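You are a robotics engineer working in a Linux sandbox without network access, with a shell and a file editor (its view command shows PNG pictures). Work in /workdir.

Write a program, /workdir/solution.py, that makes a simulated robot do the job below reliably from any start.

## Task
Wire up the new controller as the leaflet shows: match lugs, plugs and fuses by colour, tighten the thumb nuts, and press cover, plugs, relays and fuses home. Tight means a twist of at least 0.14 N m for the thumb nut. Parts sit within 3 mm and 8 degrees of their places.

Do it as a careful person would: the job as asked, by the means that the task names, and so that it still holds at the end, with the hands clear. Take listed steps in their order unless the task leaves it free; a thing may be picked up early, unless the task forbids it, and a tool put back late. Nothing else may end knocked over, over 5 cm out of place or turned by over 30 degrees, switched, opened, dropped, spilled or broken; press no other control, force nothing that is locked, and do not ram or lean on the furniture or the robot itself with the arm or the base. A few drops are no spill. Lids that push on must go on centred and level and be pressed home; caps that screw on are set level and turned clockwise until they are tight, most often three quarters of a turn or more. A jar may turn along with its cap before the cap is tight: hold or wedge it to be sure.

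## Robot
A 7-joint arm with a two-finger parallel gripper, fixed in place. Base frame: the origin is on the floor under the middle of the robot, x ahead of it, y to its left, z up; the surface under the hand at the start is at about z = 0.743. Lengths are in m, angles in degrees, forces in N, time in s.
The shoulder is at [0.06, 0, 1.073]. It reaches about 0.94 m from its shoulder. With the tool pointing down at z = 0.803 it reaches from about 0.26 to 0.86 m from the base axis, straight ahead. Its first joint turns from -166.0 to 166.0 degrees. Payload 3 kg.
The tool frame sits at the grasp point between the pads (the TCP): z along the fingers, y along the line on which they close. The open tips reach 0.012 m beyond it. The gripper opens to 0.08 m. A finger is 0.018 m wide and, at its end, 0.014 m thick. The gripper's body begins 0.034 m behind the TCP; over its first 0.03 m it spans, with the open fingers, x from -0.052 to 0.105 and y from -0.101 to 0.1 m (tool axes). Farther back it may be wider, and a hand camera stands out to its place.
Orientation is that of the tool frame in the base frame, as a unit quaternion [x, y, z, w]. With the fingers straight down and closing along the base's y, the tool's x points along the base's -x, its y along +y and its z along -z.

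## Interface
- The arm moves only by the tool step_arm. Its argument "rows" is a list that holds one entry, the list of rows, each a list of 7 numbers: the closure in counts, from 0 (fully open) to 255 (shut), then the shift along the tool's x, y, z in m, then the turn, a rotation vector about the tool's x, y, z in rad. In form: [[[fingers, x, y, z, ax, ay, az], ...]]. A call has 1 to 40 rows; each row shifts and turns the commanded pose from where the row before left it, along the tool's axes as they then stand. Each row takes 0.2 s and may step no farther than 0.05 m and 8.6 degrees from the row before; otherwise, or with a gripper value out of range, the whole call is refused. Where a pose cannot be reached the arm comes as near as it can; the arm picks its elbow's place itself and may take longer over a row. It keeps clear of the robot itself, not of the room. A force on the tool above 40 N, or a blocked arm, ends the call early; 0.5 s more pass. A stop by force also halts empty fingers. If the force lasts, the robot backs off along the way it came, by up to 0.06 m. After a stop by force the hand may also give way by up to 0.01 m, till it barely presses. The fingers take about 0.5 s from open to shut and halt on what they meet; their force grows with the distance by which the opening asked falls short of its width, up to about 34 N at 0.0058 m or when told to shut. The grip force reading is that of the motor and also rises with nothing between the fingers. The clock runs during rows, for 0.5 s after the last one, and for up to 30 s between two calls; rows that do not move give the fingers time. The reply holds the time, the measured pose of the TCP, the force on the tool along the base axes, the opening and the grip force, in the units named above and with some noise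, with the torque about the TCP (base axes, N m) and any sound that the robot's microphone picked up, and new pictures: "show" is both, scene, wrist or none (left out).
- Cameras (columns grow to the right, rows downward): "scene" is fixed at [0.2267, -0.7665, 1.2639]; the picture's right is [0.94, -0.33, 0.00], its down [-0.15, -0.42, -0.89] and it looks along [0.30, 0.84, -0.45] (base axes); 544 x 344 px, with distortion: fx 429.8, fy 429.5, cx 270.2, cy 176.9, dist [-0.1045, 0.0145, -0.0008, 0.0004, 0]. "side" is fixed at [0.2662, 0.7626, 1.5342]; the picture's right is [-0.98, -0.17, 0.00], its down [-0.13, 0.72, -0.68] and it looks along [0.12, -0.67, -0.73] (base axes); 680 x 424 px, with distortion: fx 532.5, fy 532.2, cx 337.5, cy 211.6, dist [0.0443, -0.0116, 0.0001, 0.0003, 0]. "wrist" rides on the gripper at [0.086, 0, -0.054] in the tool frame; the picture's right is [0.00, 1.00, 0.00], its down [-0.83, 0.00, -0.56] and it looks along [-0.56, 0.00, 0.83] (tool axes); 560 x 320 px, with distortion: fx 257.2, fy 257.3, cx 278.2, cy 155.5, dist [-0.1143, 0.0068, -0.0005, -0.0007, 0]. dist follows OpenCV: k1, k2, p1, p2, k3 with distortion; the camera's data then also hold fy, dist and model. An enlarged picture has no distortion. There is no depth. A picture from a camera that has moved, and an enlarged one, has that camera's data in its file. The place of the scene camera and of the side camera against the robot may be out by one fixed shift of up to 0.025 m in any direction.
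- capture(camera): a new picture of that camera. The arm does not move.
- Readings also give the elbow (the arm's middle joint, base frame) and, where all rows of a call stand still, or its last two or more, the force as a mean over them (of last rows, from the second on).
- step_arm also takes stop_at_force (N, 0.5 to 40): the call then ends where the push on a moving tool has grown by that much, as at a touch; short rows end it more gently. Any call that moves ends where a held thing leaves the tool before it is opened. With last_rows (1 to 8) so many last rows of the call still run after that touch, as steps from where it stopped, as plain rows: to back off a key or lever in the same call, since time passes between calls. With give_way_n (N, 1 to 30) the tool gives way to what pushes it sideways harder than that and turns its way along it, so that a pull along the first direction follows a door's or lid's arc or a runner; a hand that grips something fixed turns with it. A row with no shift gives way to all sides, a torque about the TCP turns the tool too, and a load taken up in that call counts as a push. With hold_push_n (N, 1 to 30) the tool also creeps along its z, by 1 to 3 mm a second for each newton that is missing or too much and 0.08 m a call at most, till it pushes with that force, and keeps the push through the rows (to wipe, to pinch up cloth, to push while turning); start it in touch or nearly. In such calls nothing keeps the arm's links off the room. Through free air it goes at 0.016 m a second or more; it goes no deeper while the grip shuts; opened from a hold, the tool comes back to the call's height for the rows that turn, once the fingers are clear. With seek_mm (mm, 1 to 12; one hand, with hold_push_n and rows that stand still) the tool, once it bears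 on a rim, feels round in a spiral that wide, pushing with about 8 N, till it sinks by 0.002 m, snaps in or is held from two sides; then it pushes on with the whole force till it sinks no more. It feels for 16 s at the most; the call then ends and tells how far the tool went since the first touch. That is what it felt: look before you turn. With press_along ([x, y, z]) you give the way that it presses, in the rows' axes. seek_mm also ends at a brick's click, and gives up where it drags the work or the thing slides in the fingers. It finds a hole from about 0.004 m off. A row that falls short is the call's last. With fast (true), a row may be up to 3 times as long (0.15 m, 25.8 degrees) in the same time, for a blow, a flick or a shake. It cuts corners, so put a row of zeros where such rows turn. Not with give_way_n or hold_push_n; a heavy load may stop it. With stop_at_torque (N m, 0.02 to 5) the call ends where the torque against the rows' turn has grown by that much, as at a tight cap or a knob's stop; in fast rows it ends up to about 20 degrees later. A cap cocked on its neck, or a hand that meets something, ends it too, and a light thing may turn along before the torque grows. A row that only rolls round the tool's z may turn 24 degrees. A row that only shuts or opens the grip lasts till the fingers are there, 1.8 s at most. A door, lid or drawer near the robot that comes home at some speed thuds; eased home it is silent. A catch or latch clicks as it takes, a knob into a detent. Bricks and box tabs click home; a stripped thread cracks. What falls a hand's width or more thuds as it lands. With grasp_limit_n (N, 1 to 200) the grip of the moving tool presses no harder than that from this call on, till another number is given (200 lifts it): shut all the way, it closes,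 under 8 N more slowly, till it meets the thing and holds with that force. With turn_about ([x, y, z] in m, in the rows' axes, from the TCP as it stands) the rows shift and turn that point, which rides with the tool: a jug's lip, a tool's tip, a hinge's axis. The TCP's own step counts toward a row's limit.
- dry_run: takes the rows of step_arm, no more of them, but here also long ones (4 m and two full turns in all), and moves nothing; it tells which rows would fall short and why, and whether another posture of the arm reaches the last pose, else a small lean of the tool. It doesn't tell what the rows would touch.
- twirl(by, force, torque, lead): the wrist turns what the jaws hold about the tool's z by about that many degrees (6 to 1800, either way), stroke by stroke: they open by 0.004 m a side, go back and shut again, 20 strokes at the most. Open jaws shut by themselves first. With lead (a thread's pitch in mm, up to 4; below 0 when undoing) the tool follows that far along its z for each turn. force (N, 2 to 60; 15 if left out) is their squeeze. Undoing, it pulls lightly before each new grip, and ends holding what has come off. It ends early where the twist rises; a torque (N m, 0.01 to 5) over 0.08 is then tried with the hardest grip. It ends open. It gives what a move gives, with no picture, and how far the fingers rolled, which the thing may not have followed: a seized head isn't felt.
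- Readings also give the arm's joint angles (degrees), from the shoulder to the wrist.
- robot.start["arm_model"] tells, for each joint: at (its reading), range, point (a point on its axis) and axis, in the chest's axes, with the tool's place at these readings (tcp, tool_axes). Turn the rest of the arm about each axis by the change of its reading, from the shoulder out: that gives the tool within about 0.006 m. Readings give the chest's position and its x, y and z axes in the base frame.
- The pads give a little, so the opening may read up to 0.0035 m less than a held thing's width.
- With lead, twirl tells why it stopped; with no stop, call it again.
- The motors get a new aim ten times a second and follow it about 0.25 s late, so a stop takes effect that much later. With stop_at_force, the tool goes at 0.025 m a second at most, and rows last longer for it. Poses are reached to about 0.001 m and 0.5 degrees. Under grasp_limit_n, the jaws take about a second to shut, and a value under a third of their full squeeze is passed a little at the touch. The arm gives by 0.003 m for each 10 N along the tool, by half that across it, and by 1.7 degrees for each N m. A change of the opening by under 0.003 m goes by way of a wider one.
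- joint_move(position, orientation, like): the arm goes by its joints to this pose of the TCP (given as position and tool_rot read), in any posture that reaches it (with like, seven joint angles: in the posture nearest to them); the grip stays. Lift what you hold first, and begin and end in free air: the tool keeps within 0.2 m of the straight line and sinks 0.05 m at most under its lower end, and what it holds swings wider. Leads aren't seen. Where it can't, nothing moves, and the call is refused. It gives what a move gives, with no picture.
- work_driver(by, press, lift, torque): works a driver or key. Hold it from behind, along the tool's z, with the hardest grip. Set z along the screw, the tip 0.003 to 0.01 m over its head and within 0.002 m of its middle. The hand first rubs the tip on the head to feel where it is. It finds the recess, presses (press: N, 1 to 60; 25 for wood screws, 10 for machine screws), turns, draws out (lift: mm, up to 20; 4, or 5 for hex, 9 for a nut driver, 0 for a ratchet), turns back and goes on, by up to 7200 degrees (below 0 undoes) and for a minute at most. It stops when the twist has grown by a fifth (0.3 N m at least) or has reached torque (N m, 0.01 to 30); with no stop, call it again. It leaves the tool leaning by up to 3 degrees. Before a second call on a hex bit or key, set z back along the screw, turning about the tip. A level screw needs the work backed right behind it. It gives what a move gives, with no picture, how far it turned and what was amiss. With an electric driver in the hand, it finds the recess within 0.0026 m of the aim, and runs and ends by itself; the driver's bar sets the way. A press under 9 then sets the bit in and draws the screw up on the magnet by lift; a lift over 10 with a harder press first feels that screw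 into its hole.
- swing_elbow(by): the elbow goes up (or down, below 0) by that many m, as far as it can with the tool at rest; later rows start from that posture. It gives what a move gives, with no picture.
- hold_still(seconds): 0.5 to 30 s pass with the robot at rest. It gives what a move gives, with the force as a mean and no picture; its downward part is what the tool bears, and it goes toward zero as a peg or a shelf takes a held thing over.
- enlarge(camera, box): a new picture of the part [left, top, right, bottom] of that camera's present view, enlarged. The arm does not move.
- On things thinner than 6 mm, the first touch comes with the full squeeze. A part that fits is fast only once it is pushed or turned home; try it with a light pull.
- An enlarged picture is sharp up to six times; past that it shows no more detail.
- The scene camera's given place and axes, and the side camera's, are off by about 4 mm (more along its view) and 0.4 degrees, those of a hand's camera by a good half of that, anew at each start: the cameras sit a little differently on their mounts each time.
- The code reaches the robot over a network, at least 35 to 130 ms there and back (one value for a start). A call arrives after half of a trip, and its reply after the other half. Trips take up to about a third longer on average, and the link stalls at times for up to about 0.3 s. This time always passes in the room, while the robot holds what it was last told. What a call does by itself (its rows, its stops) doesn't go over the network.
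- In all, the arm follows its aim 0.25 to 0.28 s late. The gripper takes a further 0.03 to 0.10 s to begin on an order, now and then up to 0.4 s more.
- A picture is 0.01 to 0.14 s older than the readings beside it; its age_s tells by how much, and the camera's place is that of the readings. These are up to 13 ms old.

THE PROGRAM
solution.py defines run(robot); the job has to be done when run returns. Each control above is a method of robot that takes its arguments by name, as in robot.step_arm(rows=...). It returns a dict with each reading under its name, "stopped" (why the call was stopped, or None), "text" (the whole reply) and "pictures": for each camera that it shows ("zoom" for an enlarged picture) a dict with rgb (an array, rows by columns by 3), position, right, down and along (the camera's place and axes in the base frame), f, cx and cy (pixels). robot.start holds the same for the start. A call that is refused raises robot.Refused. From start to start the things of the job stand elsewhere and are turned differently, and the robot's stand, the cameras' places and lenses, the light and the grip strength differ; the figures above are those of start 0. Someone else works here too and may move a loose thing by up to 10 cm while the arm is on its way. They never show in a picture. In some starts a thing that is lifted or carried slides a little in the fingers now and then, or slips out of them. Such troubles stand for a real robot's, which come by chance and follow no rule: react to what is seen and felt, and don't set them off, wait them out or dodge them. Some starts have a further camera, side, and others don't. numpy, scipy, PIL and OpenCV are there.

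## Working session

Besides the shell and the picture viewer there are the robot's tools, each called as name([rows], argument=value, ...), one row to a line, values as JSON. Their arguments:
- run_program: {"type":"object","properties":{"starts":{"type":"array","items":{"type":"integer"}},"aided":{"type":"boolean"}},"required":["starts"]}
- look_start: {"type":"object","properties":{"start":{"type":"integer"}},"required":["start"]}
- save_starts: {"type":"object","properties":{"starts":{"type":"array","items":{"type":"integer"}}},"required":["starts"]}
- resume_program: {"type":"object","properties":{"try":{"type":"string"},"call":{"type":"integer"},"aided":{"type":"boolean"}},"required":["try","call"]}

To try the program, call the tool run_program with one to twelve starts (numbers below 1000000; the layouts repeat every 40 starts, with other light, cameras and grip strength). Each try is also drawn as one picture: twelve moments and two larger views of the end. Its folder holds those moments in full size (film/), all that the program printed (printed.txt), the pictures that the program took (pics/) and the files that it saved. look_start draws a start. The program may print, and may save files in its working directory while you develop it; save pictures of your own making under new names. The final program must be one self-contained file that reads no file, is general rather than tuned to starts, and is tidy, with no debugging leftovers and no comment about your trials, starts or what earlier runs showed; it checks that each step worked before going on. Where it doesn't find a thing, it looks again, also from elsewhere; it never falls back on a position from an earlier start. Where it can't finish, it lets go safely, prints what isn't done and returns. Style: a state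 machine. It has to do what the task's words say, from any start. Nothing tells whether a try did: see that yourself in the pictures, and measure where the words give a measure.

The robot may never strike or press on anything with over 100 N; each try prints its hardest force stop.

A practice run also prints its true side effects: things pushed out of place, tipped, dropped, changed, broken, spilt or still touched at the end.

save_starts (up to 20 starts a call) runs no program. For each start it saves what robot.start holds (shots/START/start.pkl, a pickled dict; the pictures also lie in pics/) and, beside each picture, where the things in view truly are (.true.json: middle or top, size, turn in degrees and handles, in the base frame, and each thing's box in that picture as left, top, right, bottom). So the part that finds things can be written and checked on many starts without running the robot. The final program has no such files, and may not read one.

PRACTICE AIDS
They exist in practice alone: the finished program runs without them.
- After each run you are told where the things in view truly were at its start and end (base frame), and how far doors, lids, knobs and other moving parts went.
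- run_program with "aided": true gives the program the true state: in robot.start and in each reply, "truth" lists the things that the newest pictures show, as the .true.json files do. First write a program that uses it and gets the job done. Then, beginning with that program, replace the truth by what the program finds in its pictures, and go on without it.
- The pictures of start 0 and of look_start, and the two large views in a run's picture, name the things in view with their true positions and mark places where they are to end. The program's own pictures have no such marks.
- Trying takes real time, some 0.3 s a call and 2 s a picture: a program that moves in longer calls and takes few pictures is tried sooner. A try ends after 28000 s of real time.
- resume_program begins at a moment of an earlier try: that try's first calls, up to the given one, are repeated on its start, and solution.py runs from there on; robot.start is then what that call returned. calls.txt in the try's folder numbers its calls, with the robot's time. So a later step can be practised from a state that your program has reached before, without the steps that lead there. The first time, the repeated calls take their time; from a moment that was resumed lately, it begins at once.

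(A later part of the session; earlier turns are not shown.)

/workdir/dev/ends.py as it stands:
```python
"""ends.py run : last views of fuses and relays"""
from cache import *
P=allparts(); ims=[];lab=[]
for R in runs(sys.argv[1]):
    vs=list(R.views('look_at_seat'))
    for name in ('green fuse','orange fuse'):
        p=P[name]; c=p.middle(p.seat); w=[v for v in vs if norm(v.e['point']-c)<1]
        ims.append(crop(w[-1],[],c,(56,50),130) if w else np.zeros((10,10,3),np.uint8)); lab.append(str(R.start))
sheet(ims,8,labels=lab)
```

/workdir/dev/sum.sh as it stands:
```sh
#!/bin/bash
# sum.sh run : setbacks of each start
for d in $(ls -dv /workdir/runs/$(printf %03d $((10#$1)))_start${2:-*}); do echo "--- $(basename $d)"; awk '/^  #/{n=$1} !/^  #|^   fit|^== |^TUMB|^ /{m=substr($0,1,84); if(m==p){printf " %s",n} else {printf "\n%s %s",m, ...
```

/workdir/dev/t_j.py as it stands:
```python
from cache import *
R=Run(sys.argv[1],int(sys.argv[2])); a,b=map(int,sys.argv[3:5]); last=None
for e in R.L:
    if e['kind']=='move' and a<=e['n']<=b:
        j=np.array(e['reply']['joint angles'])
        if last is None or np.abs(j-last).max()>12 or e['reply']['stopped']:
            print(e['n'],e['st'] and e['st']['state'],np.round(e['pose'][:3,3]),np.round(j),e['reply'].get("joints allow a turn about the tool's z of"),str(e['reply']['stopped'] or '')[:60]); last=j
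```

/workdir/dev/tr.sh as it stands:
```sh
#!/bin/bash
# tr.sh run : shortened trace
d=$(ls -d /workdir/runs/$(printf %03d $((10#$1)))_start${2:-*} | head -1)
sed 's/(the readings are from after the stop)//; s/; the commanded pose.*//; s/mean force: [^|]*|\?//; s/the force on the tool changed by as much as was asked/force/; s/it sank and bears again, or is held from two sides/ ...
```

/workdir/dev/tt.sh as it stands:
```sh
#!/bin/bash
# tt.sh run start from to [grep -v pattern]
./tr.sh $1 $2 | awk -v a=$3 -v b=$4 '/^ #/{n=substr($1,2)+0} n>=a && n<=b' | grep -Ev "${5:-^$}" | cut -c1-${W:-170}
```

run_program(starts=[200,201,202,206,207,211,217,218,219,230,233,238])

```text
start 200: the program ran to its end; ended at 850 s after 409 calls; force stops 76, the hardest at 72 N; side effects: none; picture: runs/038_start200/film.png
truly, at the start (base frame, m): red power lug middle [0.617, 0.283, 0.749], turned -115.0 degrees; yellow power lug middle [0.568, 0.274, 0.748], turned -90.0 degrees; green power lug middle [0.51, 0.258, 0.748], turned -90.0 degrees; blue power lug middle [0.471, 0.248, 0.748], turned -87.0 degrees; black power lug middle [0.441, 0.16, 0.748], turned -89.0 degrees; thumb nut middle [0.281, 0.379, 0.75], turned -93.0 degrees; thumb nut middle [0.308, 0.342, 0.75], turned -90.0 degrees; thumb nut middle [0.285, 0.272, 0.75], turned -87.0 degrees; thumb nut middle [0.29, 0.229, 0.75], turned -19.0 degrees; thumb nut middle [0.282, 0.092, 0.75], turned 156.0 degrees; terminal cover middle [0.577, 0.38, 0.752], turned -1.0 degrees; white throttle plug middle [0.485, -0.187, 0.749], turned -2.0 degrees; orange hall plug middle [0.55, -0.175, 0.749], turned 5.0 degrees; purple brake plug middle [0.606, -0.206, 0.749], turned 0.0 degrees;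 power relay middle [0.37, 0.37, 0.765], turned -90.0 degrees; power relay middle [0.373, 0.305, 0.765], turned 178.0 degrees
truly, at the end (base frame, m): red power lug middle [0.617, 0.283, 0.749], turned -115.0 degrees; yellow power lug middle [0.568, 0.274, 0.748], turned -90.0 degrees; green power lug middle [0.393, 0.056, 0.762], turned 16.0 degrees; blue power lug middle [0.393, 0.012, 0.762], turned 13.0 degrees; black power lug middle [0.393, -0.033, 0.765], turned 1.0 degrees; thumb nut middle [0.281, 0.379, 0.75], turned -93.0 degrees; thumb nut middle [0.308, 0.342, 0.75], turned -90.0 degrees; thumb nut middle [0.285, 0.272, 0.75], turned -87.0 degrees; thumb nut middle [0.29, 0.229, 0.75], turned -19.0 degrees; thumb nut middle [0.282, 0.092, 0.75], turned 156.0 degrees; terminal cover middle [0.577, 0.38, 0.752], turned -1.0 degrees; white throttle plug middle [0.441, -0.097, 0.758], turned -90.0 degrees; orange hall plug middle [0.441, -0.135, 0.759], turned -89.0 degrees; purple brake plug middle [0.441, -0.174, 0.758], turned -90.0 degrees; power relay middle [0.335, -0.108, 0.774], turned -90.0 degrees; power relay middle [0.335, -0.165, 0.774], turned -90.0 degrees

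start 201: the program ran to its end; ended at 1739 s after 974 calls; force stops 1, the hardest at 40 N; side effects: none; picture: runs/038_start201/film.png
truly, at the start (base frame, m): red power lug middle [0.602, 0.255, 0.748], turned -97.0 degrees; yellow power lug middle [0.573, 0.19, 0.748], turned 79.0 degrees; green power lug middle [0.53, 0.214, 0.748], turned -94.0 degrees; blue power lug middle [0.479, 0.241, 0.748], turned -83.0 degrees; black power lug middle [0.458, 0.075, 0.749], turned -71.0 degrees; thumb nut middle [0.3, 0.387, 0.75], turned -64.0 degrees; thumb nut middle [0.315, 0.335, 0.75], turned -92.0 degrees; thumb nut middle [0.268, 0.309, 0.75], turned -31.0 degrees; thumb nut middle [0.301, 0.256, 0.75], turned -86.0 degrees; thumb nut middle [0.289, 0.209, 0.75], turned -118.0 degrees; terminal cover middle [0.622, 0.416, 0.752], turned -1.0 degrees; white throttle plug middle [0.485, -0.168, 0.749], turned 4.0 degrees; orange hall plug middle [0.534, -0.203, 0.749], turned -4.0 degrees; purple brake plug middle [0.581, -0.178, 0.749], turned 4.0 degrees; power relay middle [0.37, 0.37, 0.765], turned -90.0 degrees; power relay middle [0.431, 0.317, 0.756], turned 90.0 degrees
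truly, at the end (base frame, m): red power lug middle [0.395, 0.133, 0.761], turned -1.0 degrees; yellow power lug middle [0.393, 0.092, 0.761], turned 0.0 degrees; green power lug middle [0.393, 0.05, 0.761], turned -1.0 degrees; blue power lug middle [0.394, 0.008, 0.761], turned 0.0 degrees; black power lug middle [0.394, -0.034, 0.761], turned -1.0 degrees; thumb nut middle [0.375, 0.134, 0.772], turned -145.0 degrees; thumb nut middle [0.375, 0.05, 0.772], turned -131.0 degrees; thumb nut middle [0.375, 0.092, 0.772], turned 92.0 degrees; thumb nut middle [0.375, 0.008, 0.772], turned -140.0 degrees; thumb nut middle [0.375, -0.034, 0.772], turned -160.0 degrees; terminal cover middle [0.375, 0.05, 0.777], turned -90.0 degrees; white throttle plug middle [0.441, -0.098, 0.758], turned -89.0 degrees; orange hall plug middle [0.441, -0.136, 0.758], turned -90.0 degrees; purple brake plug middle [0.441, -0.174, 0.759], turned -90.0 degrees; power relay middle [0.335, -0.108, 0.775], turned -90.0 degrees; power relay middle [0.335, -0.165, 0.774], turned -89.0 degrees

start 202: the program ran to its end; ended at 2423 s after 1317 calls; force stops 0; side effects: none; picture: runs/038_start202/film.png
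truly, at the start (base frame, m): red power lug middle [0.32, 0.511, 0.749], turned -146.0 degrees; yellow power lug middle [0.297, 0.555, 0.748], turned -44.0 degrees; green power lug middle [0.305, 0.466, 0.75], turned 37.0 degrees; blue power lug middle [0.259, 0.481, 0.749], turned -38.0 degrees; black power lug middle [0.247, 0.443, 0.748], turned -45.0 degrees; thumb nut middle [-0.001, 0.486, 0.75], turned 52.0 degrees; thumb nut middle [0.037, 0.455, 0.75], turned -33.0 degrees; thumb nut middle [0.079, 0.423, 0.75], turned -42.0 degrees; thumb nut middle [0.132, 0.379, 0.75], turned 101.0 degrees; thumb nut middle [0.138, 0.298, 0.75], turned 93.0 degrees; terminal cover middle [0.194, 0.646, 0.752], turned 40.0 degrees; white throttle plug middle [0.532, 0.234, 0.749], turned 44.0 degrees; orange hall plug middle [0.599, 0.23, 0.749], turned 52.0 degrees; purple brake plug middle [0.644, 0.292, 0.749], turned 44.0 degrees; power relay middle [0.071, 0.523, 0.765], turned -45.0 degrees; power relay middle [0.111, 0.483, 0.765], turned -45.0 degrees
truly, at the end (base frame, m): red power lug middle [0.255, 0.374, 0.761], turned 47.0 degrees; yellow power lug middle [0.285, 0.344, 0.761], turned 44.0 degrees; green power lug middle [0.295, 0.43, 0.755], turned 64.0 degrees; blue power lug middle [0.343, 0.284, 0.761], turned 47.0 degrees; black power lug middle [0.374, 0.253, 0.761], turned 41.0 degrees; thumb nut middle [0.271, 0.33, 0.772], turned 2.0 degrees; thumb nut middle [0.33, 0.271, 0.772], turned 80.0 degrees; thumb nut middle [0.36, 0.241, 0.772], turned 50.0 degrees; thumb nut middle [0.132, 0.379, 0.75], turned 101.0 degrees; thumb nut middle [0.241, 0.36, 0.772], turned 26.0 degrees; terminal cover middle [0.301, 0.301, 0.777], turned -45.0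 degrees; white throttle plug middle [0.452, 0.243, 0.759], turned -45.0 degrees; orange hall plug middle [0.601, 0.23, 0.749], turned 47.0 degrees; purple brake plug middle [0.644, 0.292, 0.749], turned 44.0 degrees; power relay middle [0.071, 0.523, 0.765], turned -45.0 degrees; power relay middle [0.111, 0.483, 0.765], turned -45.0 degrees

start 206: the program ran to its end; ended at 1581 s after 873 calls; force stops 0; side effects: none; picture: runs/038_start206/film.png
truly, at the start (base frame, m): red power lug middle [0.496, 0.533, 0.748], turned 59.0 degrees; yellow power lug middle [0.402, 0.543, 0.748], turned -49.0 degrees; green power lug middle [0.4, 0.49, 0.748], turned -39.0 degrees; blue power lug middle [0.347, 0.46, 0.748], turned -41.0 degrees; black power lug middle [0.385, 0.389, 0.748], turned -52.0 degrees; thumb nut middle [0.124, 0.454, 0.75], turned -49.0 degrees; thumb nut middle [0.103, 0.415, 0.75], turned 66.0 degrees; thumb nut middle [0.195, 0.392, 0.75], turned 76.0 degrees; thumb nut middle [0.176, 0.34, 0.75], turned 86.0 degrees; thumb nut middle [0.227, 0.326, 0.75], turned -94.0 degrees; terminal cover middle [0.287, 0.634, 0.752], turned -143.0 degrees; white throttle plug middle [0.657, 0.184, 0.749], turned 50.0 degrees; orange hall plug middle [0.703, 0.197, 0.749], turned 41.0 degrees; purple brake plug middle [0.744, 0.281, 0.749], turned 50.0 degrees; power relay middle [0.177, 0.488, 0.765], turned -45.0 degrees; power relay middle [0.217, 0.448, 0.765], turned -45.0 degrees
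truly, at the end (base frame, m): red power lug middle [0.362, 0.338, 0.761], turned 44.0 degrees; yellow power lug middle [0.389, 0.308, 0.761], turned 47.0 degrees; green power lug middle [0.419, 0.278, 0.761], turned 46.0 degrees; blue power lug middle [0.45, 0.248, 0.761], turned 46.0 degrees; black power lug middle [0.479, 0.219, 0.761], turned 45.0 degrees; thumb nut middle [0.436, 0.235, 0.772], turned 155.0 degrees; thumb nut middle [0.347, 0.325, 0.772], turned 137.0 degrees; thumb nut middle [0.466, 0.206, 0.772], turned -136.0 degrees; thumb nut middle [0.407, 0.265, 0.772], turned -43.0 degrees; thumb nut middle [0.377, 0.295, 0.772], turned -91.0 degrees; terminal cover middle [0.407, 0.265, 0.777], turned -45.0 degrees; white throttle plug middle [0.558, 0.208, 0.759], turned -45.0 degrees; orange hall plug middle [0.585, 0.181, 0.759], turned -45.0 degrees; purple brake plug middle [0.612, 0.154, 0.758], turned -45.0 degrees; power relay middle [0.49, 0.125, 0.775], turned -45.0 degrees; power relay middle [0.53, 0.084, 0.775], turned -45.0 degrees

start 207: the program ran to its end; ended at 2452 s after 1305 calls; force stops 1, the hardest at 40 N; side effects: none; picture: runs/038_start207/film.png
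truly, at the start (base frame, m): red power lug middle [0.416, 0.468, 0.748], turned 61.0 degrees; yellow power lug middle [0.396, 0.417, 0.749], turned -17.0 degrees; green power lug middle [0.333, 0.47, 0.748], turned -49.0 degrees; blue power lug middle [0.364, 0.322, 0.748], turned -52.0 degrees; black power lug middle [0.407, 0.328, 0.749], turned 48.0 degrees; thumb nut middle [0.071, 0.398, 0.75], turned -53.0 degrees; thumb nut middle [0.109, 0.354, 0.75], turned -43.0 degrees; thumb nut middle [0.145, 0.385, 0.75], turned 66.0 degrees; thumb nut middle [0.137, 0.328, 0.75], turned -51.0 degrees; thumb nut middle [0.217, 0.258, 0.75], turned 119.0 degrees; terminal cover middle [0.33, 0.696, 0.752], turned 71.0 degrees; white throttle plug middle [0.634, 0.126, 0.749], turned 48.0 degrees; orange hall plug middle [0.669, 0.162, 0.749], turned 43.0 degrees; purple brake plug middle [0.701, 0.236, 0.749], turned 41.0 degrees; power relay middle [0.188, 0.51, 0.76], turned -93.0 degrees; power relay middle [0.182, 0.412, 0.765], turned -45.0 degrees
truly, at the end (base frame, m): red power lug middle [0.415, 0.466, 0.748], turned 63.0 degrees; yellow power lug middle [0.393, 0.432, 0.749], turned -24.0 degrees; green power lug middle [0.32, 0.483, 0.749], turned -16.0 degrees; blue power lug middle [0.442, 0.278, 0.751], turned 48.0 degrees; black power lug middle [0.436, 0.191, 0.767], turned 67.0 degrees; thumb nut middle [0.071, 0.398, 0.75], turned -53.0 degrees; thumb nut middle [0.109, 0.354, 0.75], turned -43.0 degrees; thumb nut middle [0.145, 0.385, 0.75], turned 66.0 degrees; thumb nut middle [0.137, 0.328, 0.75], turned -51.0 degrees; thumb nut middle [0.337, 0.392, 0.753], turned -72.0 degrees; terminal cover middle [0.33, 0.696, 0.752], turned 71.0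 degrees; white throttle plug middle [0.634, 0.126, 0.749], turned 48.0 degrees; orange hall plug middle [0.669, 0.162, 0.749], turned 43.0 degrees; purple brake plug middle [0.701, 0.236, 0.749], turned 41.0 degrees; power relay middle [0.186, 0.511, 0.76], turned -92.0 degrees; power relay middle [0.182, 0.412, 0.765], turned -45.0 degrees

start 211: the program ran to its end; ended at 1681 s after 932 calls; force stops 1, the hardest at 40 N; side effects: none; picture: runs/038_start211/film.png
truly, at the start (base frame, m): red power lug middle [0.406, 0.603, 0.749], turned 120.0 degrees; yellow power lug middle [0.331, 0.605, 0.748], turned -46.0 degrees; green power lug middle [0.318, 0.561, 0.748], turned -44.0 degrees; blue power lug middle [0.285, 0.506, 0.748], turned -50.0 degrees; black power lug middle [0.351, 0.457, 0.748], turned 107.0 degrees; thumb nut middle [0.054, 0.53, 0.75], turned -150.0 degrees; thumb nut middle [0.078, 0.49, 0.75], turned -25.0 degrees; thumb nut middle [0.112, 0.465, 0.75], turned -45.0 degrees; thumb nut middle [0.15, 0.424, 0.75], turned 69.0 degrees; thumb nut middle [0.164, 0.373, 0.75], turned -87.0 degrees; terminal cover middle [0.22, 0.67, 0.752], turned 58.0 degrees; white throttle plug middle [0.578, 0.255, 0.749], turned 38.0 degrees; orange hall plug middle [0.621, 0.284, 0.749], turned 42.0 degrees; purple brake plug middle [0.654, 0.327, 0.749], turned 40.0 degrees; power relay middle [0.106, 0.559, 0.765], turned -45.0 degrees; power relay middle [0.146, 0.518, 0.765], turned -45.0 degrees
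truly, at the end (base frame, m): red power lug middle [0.29, 0.409, 0.761], turned 47.0 degrees; yellow power lug middle [0.319, 0.378, 0.761], turned 45.0 degrees; green power lug middle [0.349, 0.349, 0.761], turned 46.0 degrees; blue power lug middle [0.379, 0.319, 0.761], turned 44.0 degrees; black power lug middle [0.408, 0.289, 0.761], turned 46.0 degrees; thumb nut middle [0.276, 0.395, 0.772], turned -69.0 degrees; thumb nut middle [0.306, 0.366, 0.772], turned 107.0 degrees; thumb nut middle [0.366, 0.306, 0.772], turned -30.0 degrees; thumb nut middle [0.336, 0.336, 0.772], turned -156.0 degrees; thumb nut middle [0.395, 0.276, 0.772], turned -95.0 degrees; terminal cover middle [0.336, 0.336, 0.777], turned -45.0 degrees; white throttle plug middle [0.487, 0.279, 0.759], turned -44.0 degrees; orange hall plug middle [0.514, 0.252, 0.759], turned -45.0 degrees; purple brake plug middle [0.541, 0.224, 0.759], turned -45.0 degrees; power relay middle [0.419, 0.196, 0.774], turned -46.0 degrees; power relay middle [0.459, 0.155, 0.775], turned -45.0 degrees

start 217: the program ran to its end; ended at 1774 s after 1131 calls; force stops 1, the hardest at 40 N; side effects: none; picture: runs/038_start217/film.png
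truly, at the start (base frame, m): red power lug middle [0.459, 0.633, 0.748], turned 44.0 degrees; yellow power lug middle [0.371, 0.618, 0.748], turned -39.0 degrees; green power lug middle [0.367, 0.568, 0.748], turned -39.0 degrees; blue power lug middle [0.341, 0.536, 0.748], turned -44.0 degrees; black power lug middle [0.377, 0.469, 0.748], turned -50.0 degrees; thumb nut middle [0.155, 0.505, 0.75], turned -46.0 degrees; thumb nut middle [0.107, 0.488, 0.75], turned 22.0 degrees; thumb nut middle [0.184, 0.468, 0.75], turned 12.0 degrees; thumb nut middle [0.197, 0.419, 0.75], turned -58.0 degrees; thumb nut middle [0.247, 0.363, 0.75], turned -11.0 degrees; terminal cover middle [0.339, 0.754, 0.752], turned 31.0 degrees; white throttle plug middle [0.662, 0.28, 0.749], turned 39.0 degrees; orange hall plug middle [0.72, 0.282, 0.749], turned 47.0 degrees; purple brake plug middle [0.752, 0.309, 0.749], turned 41.0 degrees; power relay middle [0.234, 0.626, 0.76], turned -21.0 degrees; power relay middle [0.223, 0.589, 0.755], turned 152.0 degrees
truly, at the end (base frame, m): red power lug middle [0.361, 0.409, 0.761], turned 46.0 degrees; yellow power lug middle [0.391, 0.379, 0.761], turned 46.0 degrees; green power lug middle [0.42, 0.349, 0.761], turned 45.0 degrees; blue power lug middle [0.449, 0.319, 0.761], turned 47.0 degrees; black power lug middle [0.479, 0.289, 0.761], turned 43.0 degrees; thumb nut middle [0.377, 0.366, 0.772], turned 171.0 degrees; thumb nut middle [0.347, 0.395, 0.772], turned 139.0 degrees; thumb nut middle [0.436, 0.306, 0.772], turned 91.0 degrees; thumb nut middle [0.407, 0.336, 0.772], turned 40.0 degrees; thumb nut middle [0.466, 0.276, 0.772], turned 172.0 degrees; terminal cover middle [0.407, 0.336, 0.777], turned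 -45.0 degrees; white throttle plug middle [0.558, 0.278, 0.758], turned -45.0 degrees; orange hall plug middle [0.585, 0.252, 0.759], turned -45.0 degrees; purple brake plug middle [0.612, 0.224, 0.758], turned -45.0 degrees; power relay middle [0.49, 0.195, 0.775], turned -45.0 degrees; power relay middle [0.53, 0.156, 0.774], turned -45.0 degrees

start 218: the program ran to its end; ended at 1764 s after 1028 calls; force stops 1, the hardest at 40 N; side effects: none; picture: runs/038_start218/film.png
truly, at the start (base frame, m): red power lug middle [0.584, -0.402, 0.748], turned -160.0 degrees; yellow power lug middle [0.554, -0.292, 0.749], turned -158.0 degrees; green power lug middle [0.474, -0.285, 0.748], turned -137.0 degrees; blue power lug middle [0.432, -0.259, 0.748], turned -131.0 degrees; black power lug middle [0.401, -0.237, 0.748], turned -137.0 degrees; thumb nut middle [0.422, -0.014, 0.75], turned -163.0 degrees; thumb nut middle [0.381, -0.035, 0.75], turned -172.0 degrees; thumb nut middle [0.352, -0.074, 0.75], turned -135.0 degrees; thumb nut middle [0.336, -0.114, 0.75], turned -135.0 degrees; thumb nut middle [0.3, -0.086, 0.75], turned 124.0 degrees; terminal cover middle [0.632, -0.188, 0.752], turned -67.0 degrees; white throttle plug middle [0.16, -0.565, 0.749], turned -49.0 degrees; orange hall plug middle [0.188, -0.594, 0.749], turned -47.0 degrees; purple brake plug middle [0.204, -0.63, 0.749], turned -40.0 degrees; power relay middle [0.453, -0.071, 0.765], turned -135.0 degrees; power relay middle [0.412, -0.111, 0.765], turned -135.0 degrees
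truly, at the end (base frame, m): red power lug middle [0.304, -0.255, 0.761], turned -43.0 degrees; yellow power lug middle [0.273, -0.285, 0.761], turned -46.0 degrees; green power lug middle [0.243, -0.313, 0.761], turned -44.0 degrees; blue power lug middle [0.214, -0.342, 0.761], turned -41.0 degrees; black power lug middle [0.183, -0.373, 0.761], turned -45.0 degrees; thumb nut middle [0.17, -0.36, 0.772], turned -99.0 degrees; thumb nut middle [0.23, -0.301, 0.772], turned 93.0 degrees; thumb nut middle [0.2, -0.33, 0.772], turned -97.0 degrees; thumb nut middle [0.289, -0.241, 0.772], turned 1.0 degrees; thumb nut middle [0.259, -0.271, 0.772], turned 119.0 degrees; terminal cover middle [0.23, -0.301, 0.777], turned -135.0 degrees; white throttle plug middle [0.172, -0.452, 0.759], turned -134.0 degrees; orange hall plug middle [0.146, -0.479, 0.759], turned -133.0 degrees; purple brake plug middle [0.118, -0.506, 0.759], turned -135.0 degrees; power relay middle [0.09, -0.384, 0.774], turned -135.0 degrees; power relay middle [0.05, -0.424, 0.775], turned -137.0 degrees

start 219: the program ran to its end; ended at 1925 s after 1087 calls; force stops 1, the hardest at 40 N; side effects: none; picture: runs/038_start219/film.png
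truly, at the start (base frame, m): red power lug middle [0.297, 0.518, 0.75], turned -37.0 degrees; yellow power lug middle [0.26, 0.564, 0.749], turned -50.0 degrees; green power lug middle [0.32, 0.472, 0.748], turned -139.0 degrees; blue power lug middle [0.293, 0.421, 0.75], turned 47.0 degrees; black power lug middle [0.26, 0.44, 0.748], turned -42.0 degrees; thumb nut middle [0.002, 0.47, 0.75], turned -30.0 degrees; thumb nut middle [0.04, 0.448, 0.75], turned -46.0 degrees; thumb nut middle [0.081, 0.43, 0.75], turned -56.0 degrees; thumb nut middle [0.113, 0.405, 0.75], turned -45.0 degrees; thumb nut middle [0.125, 0.357, 0.75], turned -34.0 degrees; terminal cover middle [0.182, 0.702, 0.752], turned 44.0 degrees; white throttle plug middle [0.559, 0.241, 0.749], turned 37.0 degrees; orange hall plug middle [0.606, 0.249, 0.749], turned 46.0 degrees; purple brake plug middle [0.659, 0.288, 0.749], turned 47.0 degrees; power relay middle [0.092, 0.587, 0.755], turned -29.0 degrees; power relay middle [0.111, 0.483, 0.765], turned -45.0 degrees
truly, at the end (base frame, m): red power lug middle [0.255, 0.374, 0.761], turned 46.0 degrees; yellow power lug middle [0.284, 0.345, 0.761], turned 47.0 degrees; green power lug middle [0.314, 0.313, 0.761], turned 46.0 degrees; blue power lug middle [0.343, 0.286, 0.761], turned 49.0 degrees; black power lug middle [0.373, 0.253, 0.761], turned 42.0 degrees; thumb nut middle [0.241, 0.36, 0.772], turned 57.0 degrees; thumb nut middle [0.271, 0.33, 0.772], turned 116.0 degrees; thumb nut middle [0.301, 0.301, 0.772], turned -155.0 degrees; thumb nut middle [0.36, 0.241, 0.772], turned -116.0 degrees; thumb nut middle [0.33, 0.271, 0.772], turned -41.0 degrees; terminal cover middle [0.301, 0.301, 0.777], turned -45.0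 degrees; white throttle plug middle [0.452, 0.243, 0.758], turned -43.0 degrees; orange hall plug middle [0.479, 0.217, 0.759], turned -43.0 degrees; purple brake plug middle [0.506, 0.189, 0.759], turned -45.0 degrees; power relay middle [0.424, 0.119, 0.775], turned -45.0 degrees; power relay middle [0.384, 0.16, 0.775], turned -45.0 degrees

start 230: the program ran to its end; ended at 1753 s after 1013 calls; force stops 0; side effects: none; picture: runs/038_start230/film.png
truly, at the start (base frame, m): red power lug middle [0.521, 0.528, 0.748], turned 53.0 degrees; yellow power lug middle [0.41, 0.513, 0.748], turned -37.0 degrees; green power lug middle [0.413, 0.448, 0.748], turned -46.0 degrees; blue power lug middle [0.394, 0.398, 0.748], turned -45.0 degrees; black power lug middle [0.448, 0.322, 0.748], turned 160.0 degrees; thumb nut middle [0.171, 0.411, 0.75], turned 47.0 degrees; thumb nut middle [0.137, 0.392, 0.75], turned 40.0 degrees; thumb nut middle [0.192, 0.348, 0.75], turned -60.0 degrees; thumb nut middle [0.25, 0.32, 0.75], turned -55.0 degrees; thumb nut middle [0.319, 0.193, 0.75], turned -110.0 degrees; terminal cover middle [0.348, 0.593, 0.752], turned 46.0 degrees; white throttle plug middle [0.688, 0.171, 0.749], turned 45.0 degrees; orange hall plug middle [0.724, 0.185, 0.749], turned 45.0 degrees; purple brake plug middle [0.777, 0.248, 0.749], turned 48.0 degrees; power relay middle [0.235, 0.494, 0.754], turned -115.0 degrees; power relay middle [0.252, 0.412, 0.765], turned -45.0 degrees
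truly, at the end (base frame, m): red power lug middle [0.397, 0.303, 0.761], turned 46.0 degrees; yellow power lug middle [0.425, 0.273, 0.761], turned 47.0 degrees; green power lug middle [0.455, 0.243, 0.761], turned 46.0 degrees; blue power lug middle [0.484, 0.213, 0.761], turned 48.0 degrees; black power lug middle [0.516, 0.184, 0.761], turned 45.0 degrees; thumb nut middle [0.501, 0.17, 0.772], turned 160.0 degrees; thumb nut middle [0.412, 0.26, 0.772], turned 125.0 degrees; thumb nut middle [0.472, 0.2, 0.772], turned 3.0 degrees; thumb nut middle [0.442, 0.23, 0.772], turned 86.0 degrees; thumb nut middle [0.383, 0.289, 0.772], turned -21.0 degrees; terminal cover middle [0.442, 0.23, 0.777], turned -45.0 degrees; white throttle plug middle [0.593, 0.172, 0.758], turned -45.0 degrees; orange hall plug middle [0.62, 0.145, 0.759], turned -45.0 degrees; purple brake plug middle [0.647, 0.118, 0.759], turned -45.0 degrees; power relay middle [0.566, 0.049, 0.775], turned -45.0 degrees; power relay middle [0.525, 0.089, 0.775], turned -45.0 degrees

start 233: the program ran to its end; ended at 1783 s after 983 calls; force stops 0; side effects: none; picture: runs/038_start233/film.png
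truly, at the start (base frame, m): red power lug middle [0.353, 0.55, 0.749], turned -160.0 degrees; yellow power lug middle [0.328, 0.648, 0.748], turned -48.0 degrees; green power lug middle [0.303, 0.557, 0.748], turned -46.0 degrees; blue power lug middle [0.286, 0.525, 0.748], turned -44.0 degrees; black power lug middle [0.284, 0.481, 0.748], turned -46.0 degrees; thumb nut middle [0.036, 0.541, 0.75], turned 49.0 degrees; thumb nut middle [0.098, 0.483, 0.75], turned -145.0 degrees; thumb nut middle [0.076, 0.447, 0.75], turned 161.0 degrees; thumb nut middle [0.162, 0.406, 0.75], turned -35.0 degrees; thumb nut middle [0.111, 0.403, 0.75], turned 51.0 degrees; terminal cover middle [0.237, 0.68, 0.752], turned 43.0 degrees; white throttle plug middle [0.6, 0.251, 0.749], turned 39.0 degrees; orange hall plug middle [0.623, 0.299, 0.749], turned 49.0 degrees; purple brake plug middle [0.669, 0.335, 0.749], turned 48.0 degrees; power relay middle [0.077, 0.593, 0.76], turned -91.0 degrees; power relay middle [0.146, 0.518, 0.765], turned -45.0 degrees
truly, at the end (base frame, m): red power lug middle [0.291, 0.409, 0.761], turned 45.0 degrees; yellow power lug middle [0.32, 0.38, 0.761], turned 47.0 degrees; green power lug middle [0.349, 0.349, 0.761], turned 44.0 degrees; blue power lug middle [0.377, 0.321, 0.761], turned 49.0 degrees; black power lug middle [0.409, 0.289, 0.761], turned 43.0 degrees; thumb nut middle [0.276, 0.395, 0.772], turned 79.0 degrees; thumb nut middle [0.395, 0.276, 0.772], turned 11.0 degrees; thumb nut middle [0.366, 0.306, 0.772], turned 91.0 degrees; thumb nut middle [0.306, 0.366, 0.772], turned 126.0 degrees; thumb nut middle [0.336, 0.336, 0.772], turned 107.0 degrees; terminal cover middle [0.336, 0.336, 0.777], turned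 135.0 degrees; white throttle plug middle [0.487, 0.278, 0.758], turned -45.0 degrees; orange hall plug middle [0.514, 0.252, 0.759], turned -44.0 degrees; purple brake plug middle [0.541, 0.224, 0.759], turned -45.0 degrees; power relay middle [0.46, 0.156, 0.774], turned -45.0 degrees; power relay middle [0.419, 0.196, 0.774], turned -45.0 degrees

start 238: the program ran to its end; ended at 1704 s after 957 calls; force stops 1, the hardest at 40 N; side effects: none; picture: runs/038_start238/film.png
truly, at the start (base frame, m): red power lug middle [0.426, 0.502, 0.748], turned 18.0 degrees; yellow power lug middle [0.377, 0.48, 0.748], turned -38.0 degrees; green power lug middle [0.388, 0.419, 0.748], turned -45.0 degrees; blue power lug middle [0.363, 0.374, 0.748], turned -46.0 degrees; black power lug middle [0.353, 0.337, 0.748], turned -45.0 degrees; thumb nut middle [0.126, 0.391, 0.75], turned 133.0 degrees; thumb nut middle [0.154, 0.295, 0.75], turned 160.0 degrees; thumb nut middle [0.153, 0.364, 0.75], turned -54.0 degrees; thumb nut middle [0.21, 0.297, 0.75], turned -43.0 degrees; thumb nut middle [0.244, 0.265, 0.75], turned -38.0 degrees; terminal cover middle [0.32, 0.618, 0.752], turned -108.0 degrees; white throttle plug middle [0.668, 0.1, 0.749], turned 52.0 degrees; orange hall plug middle [0.681, 0.148, 0.749], turned 51.0 degrees; purple brake plug middle [0.72, 0.171, 0.749], turned 41.0 degrees; power relay middle [0.177, 0.417, 0.765], turned -45.0 degrees; power relay middle [0.217, 0.377, 0.765], turned -45.0 degrees
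truly, at the end (base frame, m): red power lug middle [0.362, 0.267, 0.761], turned 44.0 degrees; yellow power lug middle [0.389, 0.238, 0.761], turned 47.0 degrees; green power lug middle [0.418, 0.209, 0.761], turned 49.0 degrees; blue power lug middle [0.448, 0.179, 0.761], turned 49.0 degrees; black power lug middle [0.48, 0.147, 0.761], turned 42.0 degrees; thumb nut middle [0.407, 0.194, 0.772], turned 153.0 degrees; thumb nut middle [0.347, 0.254, 0.772], turned 116.0 degrees; thumb nut middle [0.436, 0.165, 0.772], turned 44.0 degrees; thumb nut middle [0.377, 0.224, 0.772], turned 74.0 degrees; thumb nut middle [0.466, 0.135, 0.772], turned -7.0 degrees; terminal cover middle [0.407, 0.194, 0.777], turned 135.0 degrees; white throttle plug middle [0.558, 0.137, 0.759], turned -45.0 degrees; orange hall plug middle [0.585, 0.11, 0.759], turned -44.0 degrees; purple brake plug middle [0.612, 0.083, 0.759], turned -45.0 degrees; power relay middle [0.531, 0.014, 0.775], turned -45.0 degrees; power relay middle [0.49, 0.054, 0.775], turned -45.0 degrees
```

```bash
cd /workdir/dev; ./sum.sh 38 | cut -c1-150 | awk '{c[$0]++; if(c[$0]<3)print}' | head -90; python ends.py 38
```

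```text
--- 038_start200
blue lug: stopped in row 3: the force on the tool passed its limit at 40 N (the read #52
green lug: stopped in row 3: the force on the tool passed its limit at 53 N (the rea #77
green lug: stopped in row 3: the force on the tool passed its limit at 54 N (the rea #79
green lug: stopped in row 2: the force on the tool passed its limit at 57 N (the rea #80
green lug: stopped in row 3: the force on the tool passed its limit at 51 N (the rea #82
green lug: stopped in row 2: the force on the tool passed its limit at 40 N (the rea #83
green lug: stopped in row 3: the force on the tool passed its limit at 46 N (the rea #85
green lug: stopped in row 2: the force on the tool passed its limit at 54 N (the rea #86
green lug: stopped in row 3: the force on the tool passed its limit at 56 N (the rea #88
green lug: stopped in row 2: the force on the tool passed its limit at 48 N (the rea #89
green lug: stopped in row 3: the force on the tool passed its limit at 46 N (the rea #91
green lug: stopped in row 2: the force on the tool passed its limit at 40 N (the rea #92
green lug: stopped in row 3: the force on the tool passed its limit at 45 N (the rea #94
SKIPPED green lug #94
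yellow lug: stopped in row 2: the force on the tool passed its limit at 40 N (the re #95
yellow lug: stopped in row 3: the force on the tool passed its limit at 45 N (the re #97
yellow lug: stopped in row 2: the force on the tool passed its limit at 42 N (the re #98
yellow lug: stopped in row 3: the force on the tool passed its limit at 59 N (the re #100
yellow lug: stopped in row 2: the force on the tool passed its limit at 63 N (the re #101
yellow lug: stopped in row 3: the force on the tool passed its limit at 52 N (the re #103
yellow lug: stopped in row 2: the force on the tool passed its limit at 40 N (the re #104
yellow lug: stopped in row 3: the force on the tool passed its limit at 53 N (the re #106
yellow lug: stopped in row 2: the force on the tool passed its limit at 40 N (the re #107
yellow lug: stopped in row 3: the force on the tool passed its limit at 61 N (the re #109
yellow lug: stopped in row 2: the force on the tool passed its limit at 49 N (the re #110
yellow lug: stopped in row 3: the force on the tool passed its limit at 57 N (the re #112
SKIPPED yellow lug #112
red lug: stopped in row 2: the force on the tool passed its limit at 40 N (the readi #113
red lug: stopped in row 3: the force on the tool passed its limit at 48 N (the readi #115
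red lug: stopped in row 2: the force on the tool passed its limit at 40 N (the readi #116
red lug: stopped in row 3: the force on the tool passed its limit at 46 N (the readi #118
red lug: stopped in row 2: the force on the tool passed its limit at 40 N (the readi #119
red lug: stopped in row 3: the force on the tool passed its limit at 47 N (the readi #121
red lug: stopped in row 2: the force on the tool passed its limit at 40 N (the readi #122
red lug: stopped in row 3: the force on the tool passed its limit at 50 N (the readi #124
red lug: stopped in row 2: the force on the tool passed its limit at 40 N (the readi #125
red lug: stopped in row 3: the force on the tool passed its limit at 46 N (the readi #127
red lug: stopped in row 2: the force on the tool passed its limit at 40 N (the readi #128
red lug: stopped in row 3: the force on the tool passed its limit at 59 N (the readi #130
SKIPPED red lug #130
blue lug: stopped in row 2: the force on the tool passed its limit at 41 N (the read #131
blue lug: stopped in row 3: the force on the tool passed its limit at 43 N (the read #133
blue lug: stopped in row 2: the force on the tool passed its limit at 40 N (the read #134
blue lug: stopped in row 3: the force on the tool passed its limit at 50 N (the read #136
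blue lug: stopped in row 2: the force on the tool passed its limit at 40 N (the read #137
blue lug: stopped in row 3: the force on the tool passed its limit at 51 N (the read #139
blue lug: stopped in row 2: the force on the tool passed its limit at 45 N (the read #140
blue lug: stopped in row 3: the force on the tool passed its limit at 52 N (the read #142
blue lug: stopped in row 2: the force on the tool passed its limit at 45 N (the read #143
blue lug: stopped in row 3: the force on the tool passed its limit at 51 N (the read #145
SKIPPED blue lug #145
black lug: stopped in row 2: the force on the tool passed its limit at 46 N (the rea #146
black lug: stopped in row 3: the force on the tool passed its limit at 58 N (the rea #148
black lug: stopped in row 2: the force on the tool passed its limit at 40 N (the rea #149
black lug: stopped in row 3: the force on the tool passed its limit at 46 N (the rea #151
black lug: stopped in row 2: the force on the tool passed its limit at 46 N (the rea #152
black lug: stopped in row 3: the force on the tool passed its limit at 46 N (the rea #154
black lug: stopped in row 2: the force on the tool passed its limit at 40 N (the rea #155
black lug: stopped in row 3: the force on the tool passed its limit at 44 N (the rea #157
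black lug: stopped in row 2: the force on the tool passed its limit at 40 N (the rea #158
black lug: stopped in row 3: the force on the tool passed its limit at 44 N (the rea #160
black lug: stopped in row 2: the force on the tool passed its limit at 40 N (the rea #161
black lug: stopped in row 3: the force on the tool passed its limit at 47 N (the rea #163
SKIPPED black lug #163
cover: stopped in row 2: the force on the tool passed its limit at 40 N (the reading #164
cover: stopped in row 3: the force on the tool passed its limit at 44 N (the reading #166
cover: stopped in row 2: the force on the tool passed its limit at 40 N (the reading #167
cover: stopped in row 3: the force on the tool passed its limit at 72 N (the reading #169
cover: stopped in row 2: the force on the tool passed its limit at 42 N (the reading #170
cover: stopped in row 3: the force on the tool passed its limit at 50 N (the reading #172
cover: stopped in row 2: the force on the tool passed its limit at 43 N (the reading #173
cover: stopped in row 3: the force on the tool passed its limit at 44 N (the reading #175
cover: stopped in row 2: the force on the tool passed its limit at 40 N (the reading #176
cover: stopped in row 3: the force on the tool passed its limit at 46 N (the reading #178
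cover: stopped in row 2: the force on the tool passed its limit at 40 N (the reading #179
cover: stopped in row 3: the force on the tool passed its limit at 47 N (the reading #181
SKIPPED cover #181
white plug: stopped in row 2: the force on the tool passed its limit at 40 N (the re #182
white plug: stopped in row 3: the force on the tool passed its limit at 56 N (the re #184
white plug: stopped in row 2: the force on the tool passed its limit at 40 N (the re #185
white plug: stopped in row 3: the force on the tool passed its limit at 60 N (the re #187
white plug: stopped in row 2: the force on the tool passed its limit at 46 N (the re #188
The controller is wired up. #409
--- 038_start201
yellow lug: it is not home yet #95 #116
relay 1: the arm fell short of its goal #824
The controller is wired up. #974
--- 038_start202
green lug: it is no longer where it was seen #139
```

View /tmp/m.png

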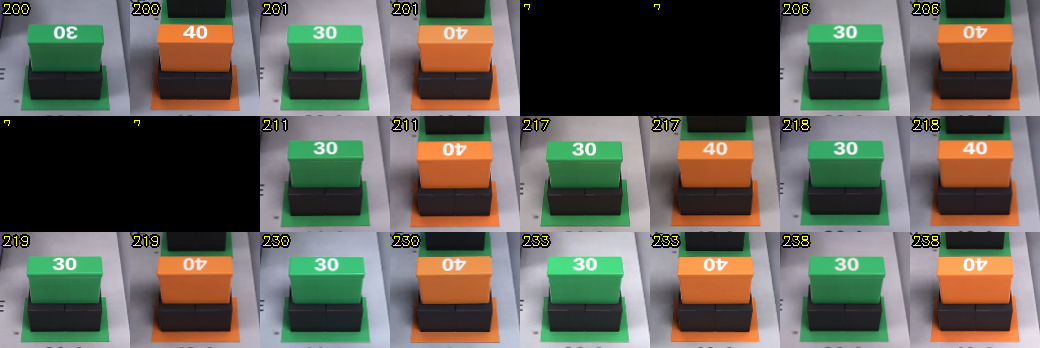

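```bash
cd /workdir/dev && W=330 ./tt.sh 38 200 50 56 'fit' | head -12;  W=330 ./tt.sh 38 200 72 82 'fit' | head -20; python t_j.py 38 200 1 80 | cut -c1-120; grep -m1 "^green lug: stopped" ../runs/038_start200/trace.txt; W=330 ./tt.sh 38 200 186 194 'fit' | head -12
```

```text
 #50 t114 press<seek p[35.1 -41.6 27.3] y2 l9 d[0. 0. 0.] F[0.3 -0.8 4. ] w10.9/41 went: [-0.0001, -0.0003, -0.0012]
 #51 t116 let_go<install p[35.4 -44.8 27.5] y2 l8 d[0.3 -3.2 0.2] F[0.1 -9.5 -0.2] w17.6/0 
 #52 t117 let_go<install p[35.2 -45.7 34.5] y2 l8 d[0. 0. 0.] F[0.2 0. 0.8] w16.9/0 stop 3: the force on the tool passed its limit at 40 N 
blue lug: stop 3: the force on the tool passed its limit at 40 N 
== recover blue lug (after call 52, cpu 11)
 #53 t118 let_go<let_go_safely p[35.4 -47.9 34.3] y2 l8 d[0.2 -2.2 -0.2] F[1.1 -9.3 -0.6] w23.8/0 
 #54 t119 let_go<let_go_safely p[34.6 -44.4 64. ] y2 l8 d[-0.6 1.3 -0.5] F[-0.2 -0.3 0.3] w25.2/0 
 #55 t120 let_go_safely<recover p[34.9 -44.5 63.9] y2 l8 d[-0.3 1.2 -0.6] F[-0.3 0.2 -0.1] w25.2/0 
 #56 t122 let_go_safely<recover p[34.9 -44.5 63.9] y2 l8 d[-0.3 1.2 -0.6] F[-0. 0.1 -0.1] w59.8/0 
== check blue lug (after call 56, cpu 11)
 #72 t150 travel<carry p[34.5 0.2 45.8] y-0 l10 d[0.3 0.2 -0.5] F[0.9 0.5 -0.6] w11.0/40 
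 #73 view 19 pose_in_hand<carry at [19. 0. 37.]
== put_in green lug (after call 73, cpu 15)
 #74 t152 settle<install p[34.5 0.4 38. ] y0 l8 d[-0. 0.4 -0.4] F[0.2 0.3 0.5] w11.0/41 
 #75 t156 press<seek p[34.8 -0.1 27.6] y0 l9 d[0. 0. 0.] F[-0.6 -0.5 2.7] w11.0/41 went: [0.0003, -0.0008, -0.0089] | stop 8: sank
 #76 t162 let_go<install p[34.8 -0.1 27.7] y0 l9 d[0. 0. 0.1] F[-0. -0.6 0.1] w11.5/0 
 #77 t163 let_go<install p[34.7 -0.1 27.7] y0 l8 d[0. 0. 0.] F[-2. -0.4 1.2] w11.5/0 stop 3: the force on the tool passed its limit at 53 N 
green lug: stop 3: the force on the tool passed its limit at 53 N 
== recover green lug (after call 77, cpu 15)
 #78 t168 let_go<let_go_safely p[34.7 -0.1 27.8] y0 l8 d[0. 0. 0.1] F[2.3 -2.7 -0.8] w11.4/0 
 #79 t169 let_go<let_go_safely p[34.6 -0.1 27.9] y0 l8 d[0. 0. 0.] F[0.7 -3.3 1. ] w11.5/0 stop 3: the force on the tool passed its limit at 54 N 
green lug: stop 3: the force on the tool passed its limit at 54 N 
== recover green lug (after call 79, cpu 15)
== check green lug (after call 79, cpu 16)
 #80 t170 travel<view_of_stud p[34.6 -0.1 28. ] y0 l8 d[0. 0. 0.] F[1.4 -2.6 -0.4] w11.6/0 stop 2: the force on the tool passed its limit at 57 N 
green lug: stop 2: the force on the tool passed its limit at 57 N 
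== recover green lug (after call 80, cpu 16)
 #81 t176 let_go<let_go_safely p[34.6 -0.1 28. ] y0 l8 d[0. 0. 0.] F[0.1 -0.1 -0. ] w11.6/0 
 #82 t178 let_go<let_go_safely p[34.6 -0.1 28. ] y0 l8 d[0. 0. 0.] F[-0.1 0.5 0. ] w11.2/0 stop 3: the force on the tool passed its limit at 51 N 
green lug: stop 3: the force on the tool passed its limit at 51 N 
1 None [ 72. -81. 265.] [ -3.  -9.  -0. 136.  -2.  83.  -3.] [120.0, -210.0] 
3 None [106.   0. 125.] [  2.  24.   4. 117.   3.  84.   4.] [120.0, -260.0] 
5 None [ 16.  80. 112.] [ 14.  -4.   8. 164.   2.  20.  95.] [20.0, -310.0] 
7 None [  -5. -191.  127.] [ -2. -13. -27. 172.  -8.  13. -21.] [160.0, -220.0] 
9 None [   5. -184.  111.] [  13.   -7.  -39.  166.  -13.   20. -103.] [230.0, -140.0] 
11 None [ -2. 153. 101.] [ 38.   6.   4. 150. -39.  46. -30.] [150.0, -180.0] 
13 search [ 84. 150. 236.] [ 33. -11.  -6. 146.  -4.  42.  30.] [90.0, -280.0] 
16 approach [68. 93. 65.] [ 26.  12.  -4. 154.   8.  14. 103.] [60.0, -360.0] 
20 pick_up [67. 93. 13.] [ 23.  22.  -0. 152.  12.   6. 100.] [60.0, -360.0] stopped in row 7: the force on the tool cha
26 carry [ 35. -84.  45.] [-16.  11.   8. 163. -12.   7.   4.] [170.0, -250.0] 
29 put_in [ 34. -86.  26.] [-13.  16.   3. 161. -14.   4.   7.] [170.0, -260.0] stopped in row 8: it sank and bears agai
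32 check [ 54. -83. 108.] [-19.   2.  14. 154.  -3.  36.  -2.] [120.0, -200.0] 
34 search [ 86. 150. 239.] [ -3. -12.  31. 146.   7.  42.  22.] [130.0, -240.0] 
37 approach [ 97. 181.  65.] [  4.  19.  23. 144.   4.  14. 108.] [40.0, -360.0] 
46 carry [ 36. -40.  46.] [-19.  12.  18. 157. -10.  22.   8.] [120.0, -250.0] 
52 put_in [ 35. -46.  35.] [-17.  14.  14. 158. -14.  18.   9.] [160.0, -250.0] stopped in row 3: the force on the tool 
57 check [ 54. -41. 106.] [-20.   2.  20. 154.  -1.  36.   2.] [110.0, -210.0] 
59 search [ 86. 150. 236.] [ -6. -12.  34. 146.   8.  42.  21.] [130.0, -230.0] 
64 approach [135. 191.  65.] [  6.  23.  20. 137.   5.  17. 110.] [40.0, -360.0] 
72 carry [35.  0. 46.] [-11.  12.  17. 157.  -6.  22.  12.] [120.0, -260.0] 
75 put_in [35. -0. 28.] [-10.  16.  14. 157. -10.  17.  14.] [160.0, -260.0] stopped in row 8: it sank and bears again, 
77 put_in [35. -0. 28.] [-10.  16.  14. 157. -11.  17.  15.] [160.0, -260.0] stopped in row 3: the force on the tool pas
79 recover [35. -0. 28.] [ -9.  16.  14. 157. -11.  16.  15.] [160.0, -260.0] stopped in row 3: the force on the tool pa
80 check [35. -0. 28.] [ -9.  16.  14. 157. -11.  16.  15.] [160.0, -260.0] stopped in row 2: the force on the tool pass
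green lug: stopped in row 3: the force on the tool passed its limit at 53 N (the readings are from after the stop); the commanded pose is now the measured one
 #186 t447 let_go<let_go_safely p[33. 0.2 30.7] y1 l3 d[0. 0. 0.] F[-0.2 0.1 -0.2] w11.5/0 
 #187 t448 let_go<let_go_safely p[33. 0.2 30.8] y1 l3 d[0. 0. 0.] F[1.4 1.4 -6.4] w11.4/0 stop 3: the force on the tool passed its limit at 60 N 
white plug: stop 3: the force on the tool passed its limit at 60 N 
== recover white plug (after call 187, cpu 20)
== search white plug (after call 187, cpu 20)
 #188 t449 travel<look_around p[32.9 -0.3 31.7] y1 l3 d[0. 0. 0.] F[1.2 -2.5 0.8] w11.9/1 stop 2: the force on the tool passed its limit at 46 N 
white plug: stop 2: the force on the tool passed its limit at 46 N 
== recover white plug (after call 188, cpu 20)
 #189 t449 let_go<let_go_safely p[33.2 -3.5 32. ] y1 l3 d[0.3 -3.2 0.3] F[2.8 -10.6 -0.2] w18.4/0 
 #190 t451 let_go<let_go_safely p[30.9 -0.7 61. ] y1 l3 d[-2. -0.4 -0.7] F[0.4 -0.1 0.5] w20.0/0 
 #191 t452 let_go_safely<recover p[31.2 -0.5 60.8] y1 l3 d[-1.7 -0.2 -1.1] F[-0.4 -0.2 -0.8] w20.0/0 
 #192 t453 let_go_safely<recover p[31.2 -0.4 61.8] y1 l3 d[-1.7 -0.1 -0.1] F[-0.1 -0.3 0.1] w59.8/0 
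```

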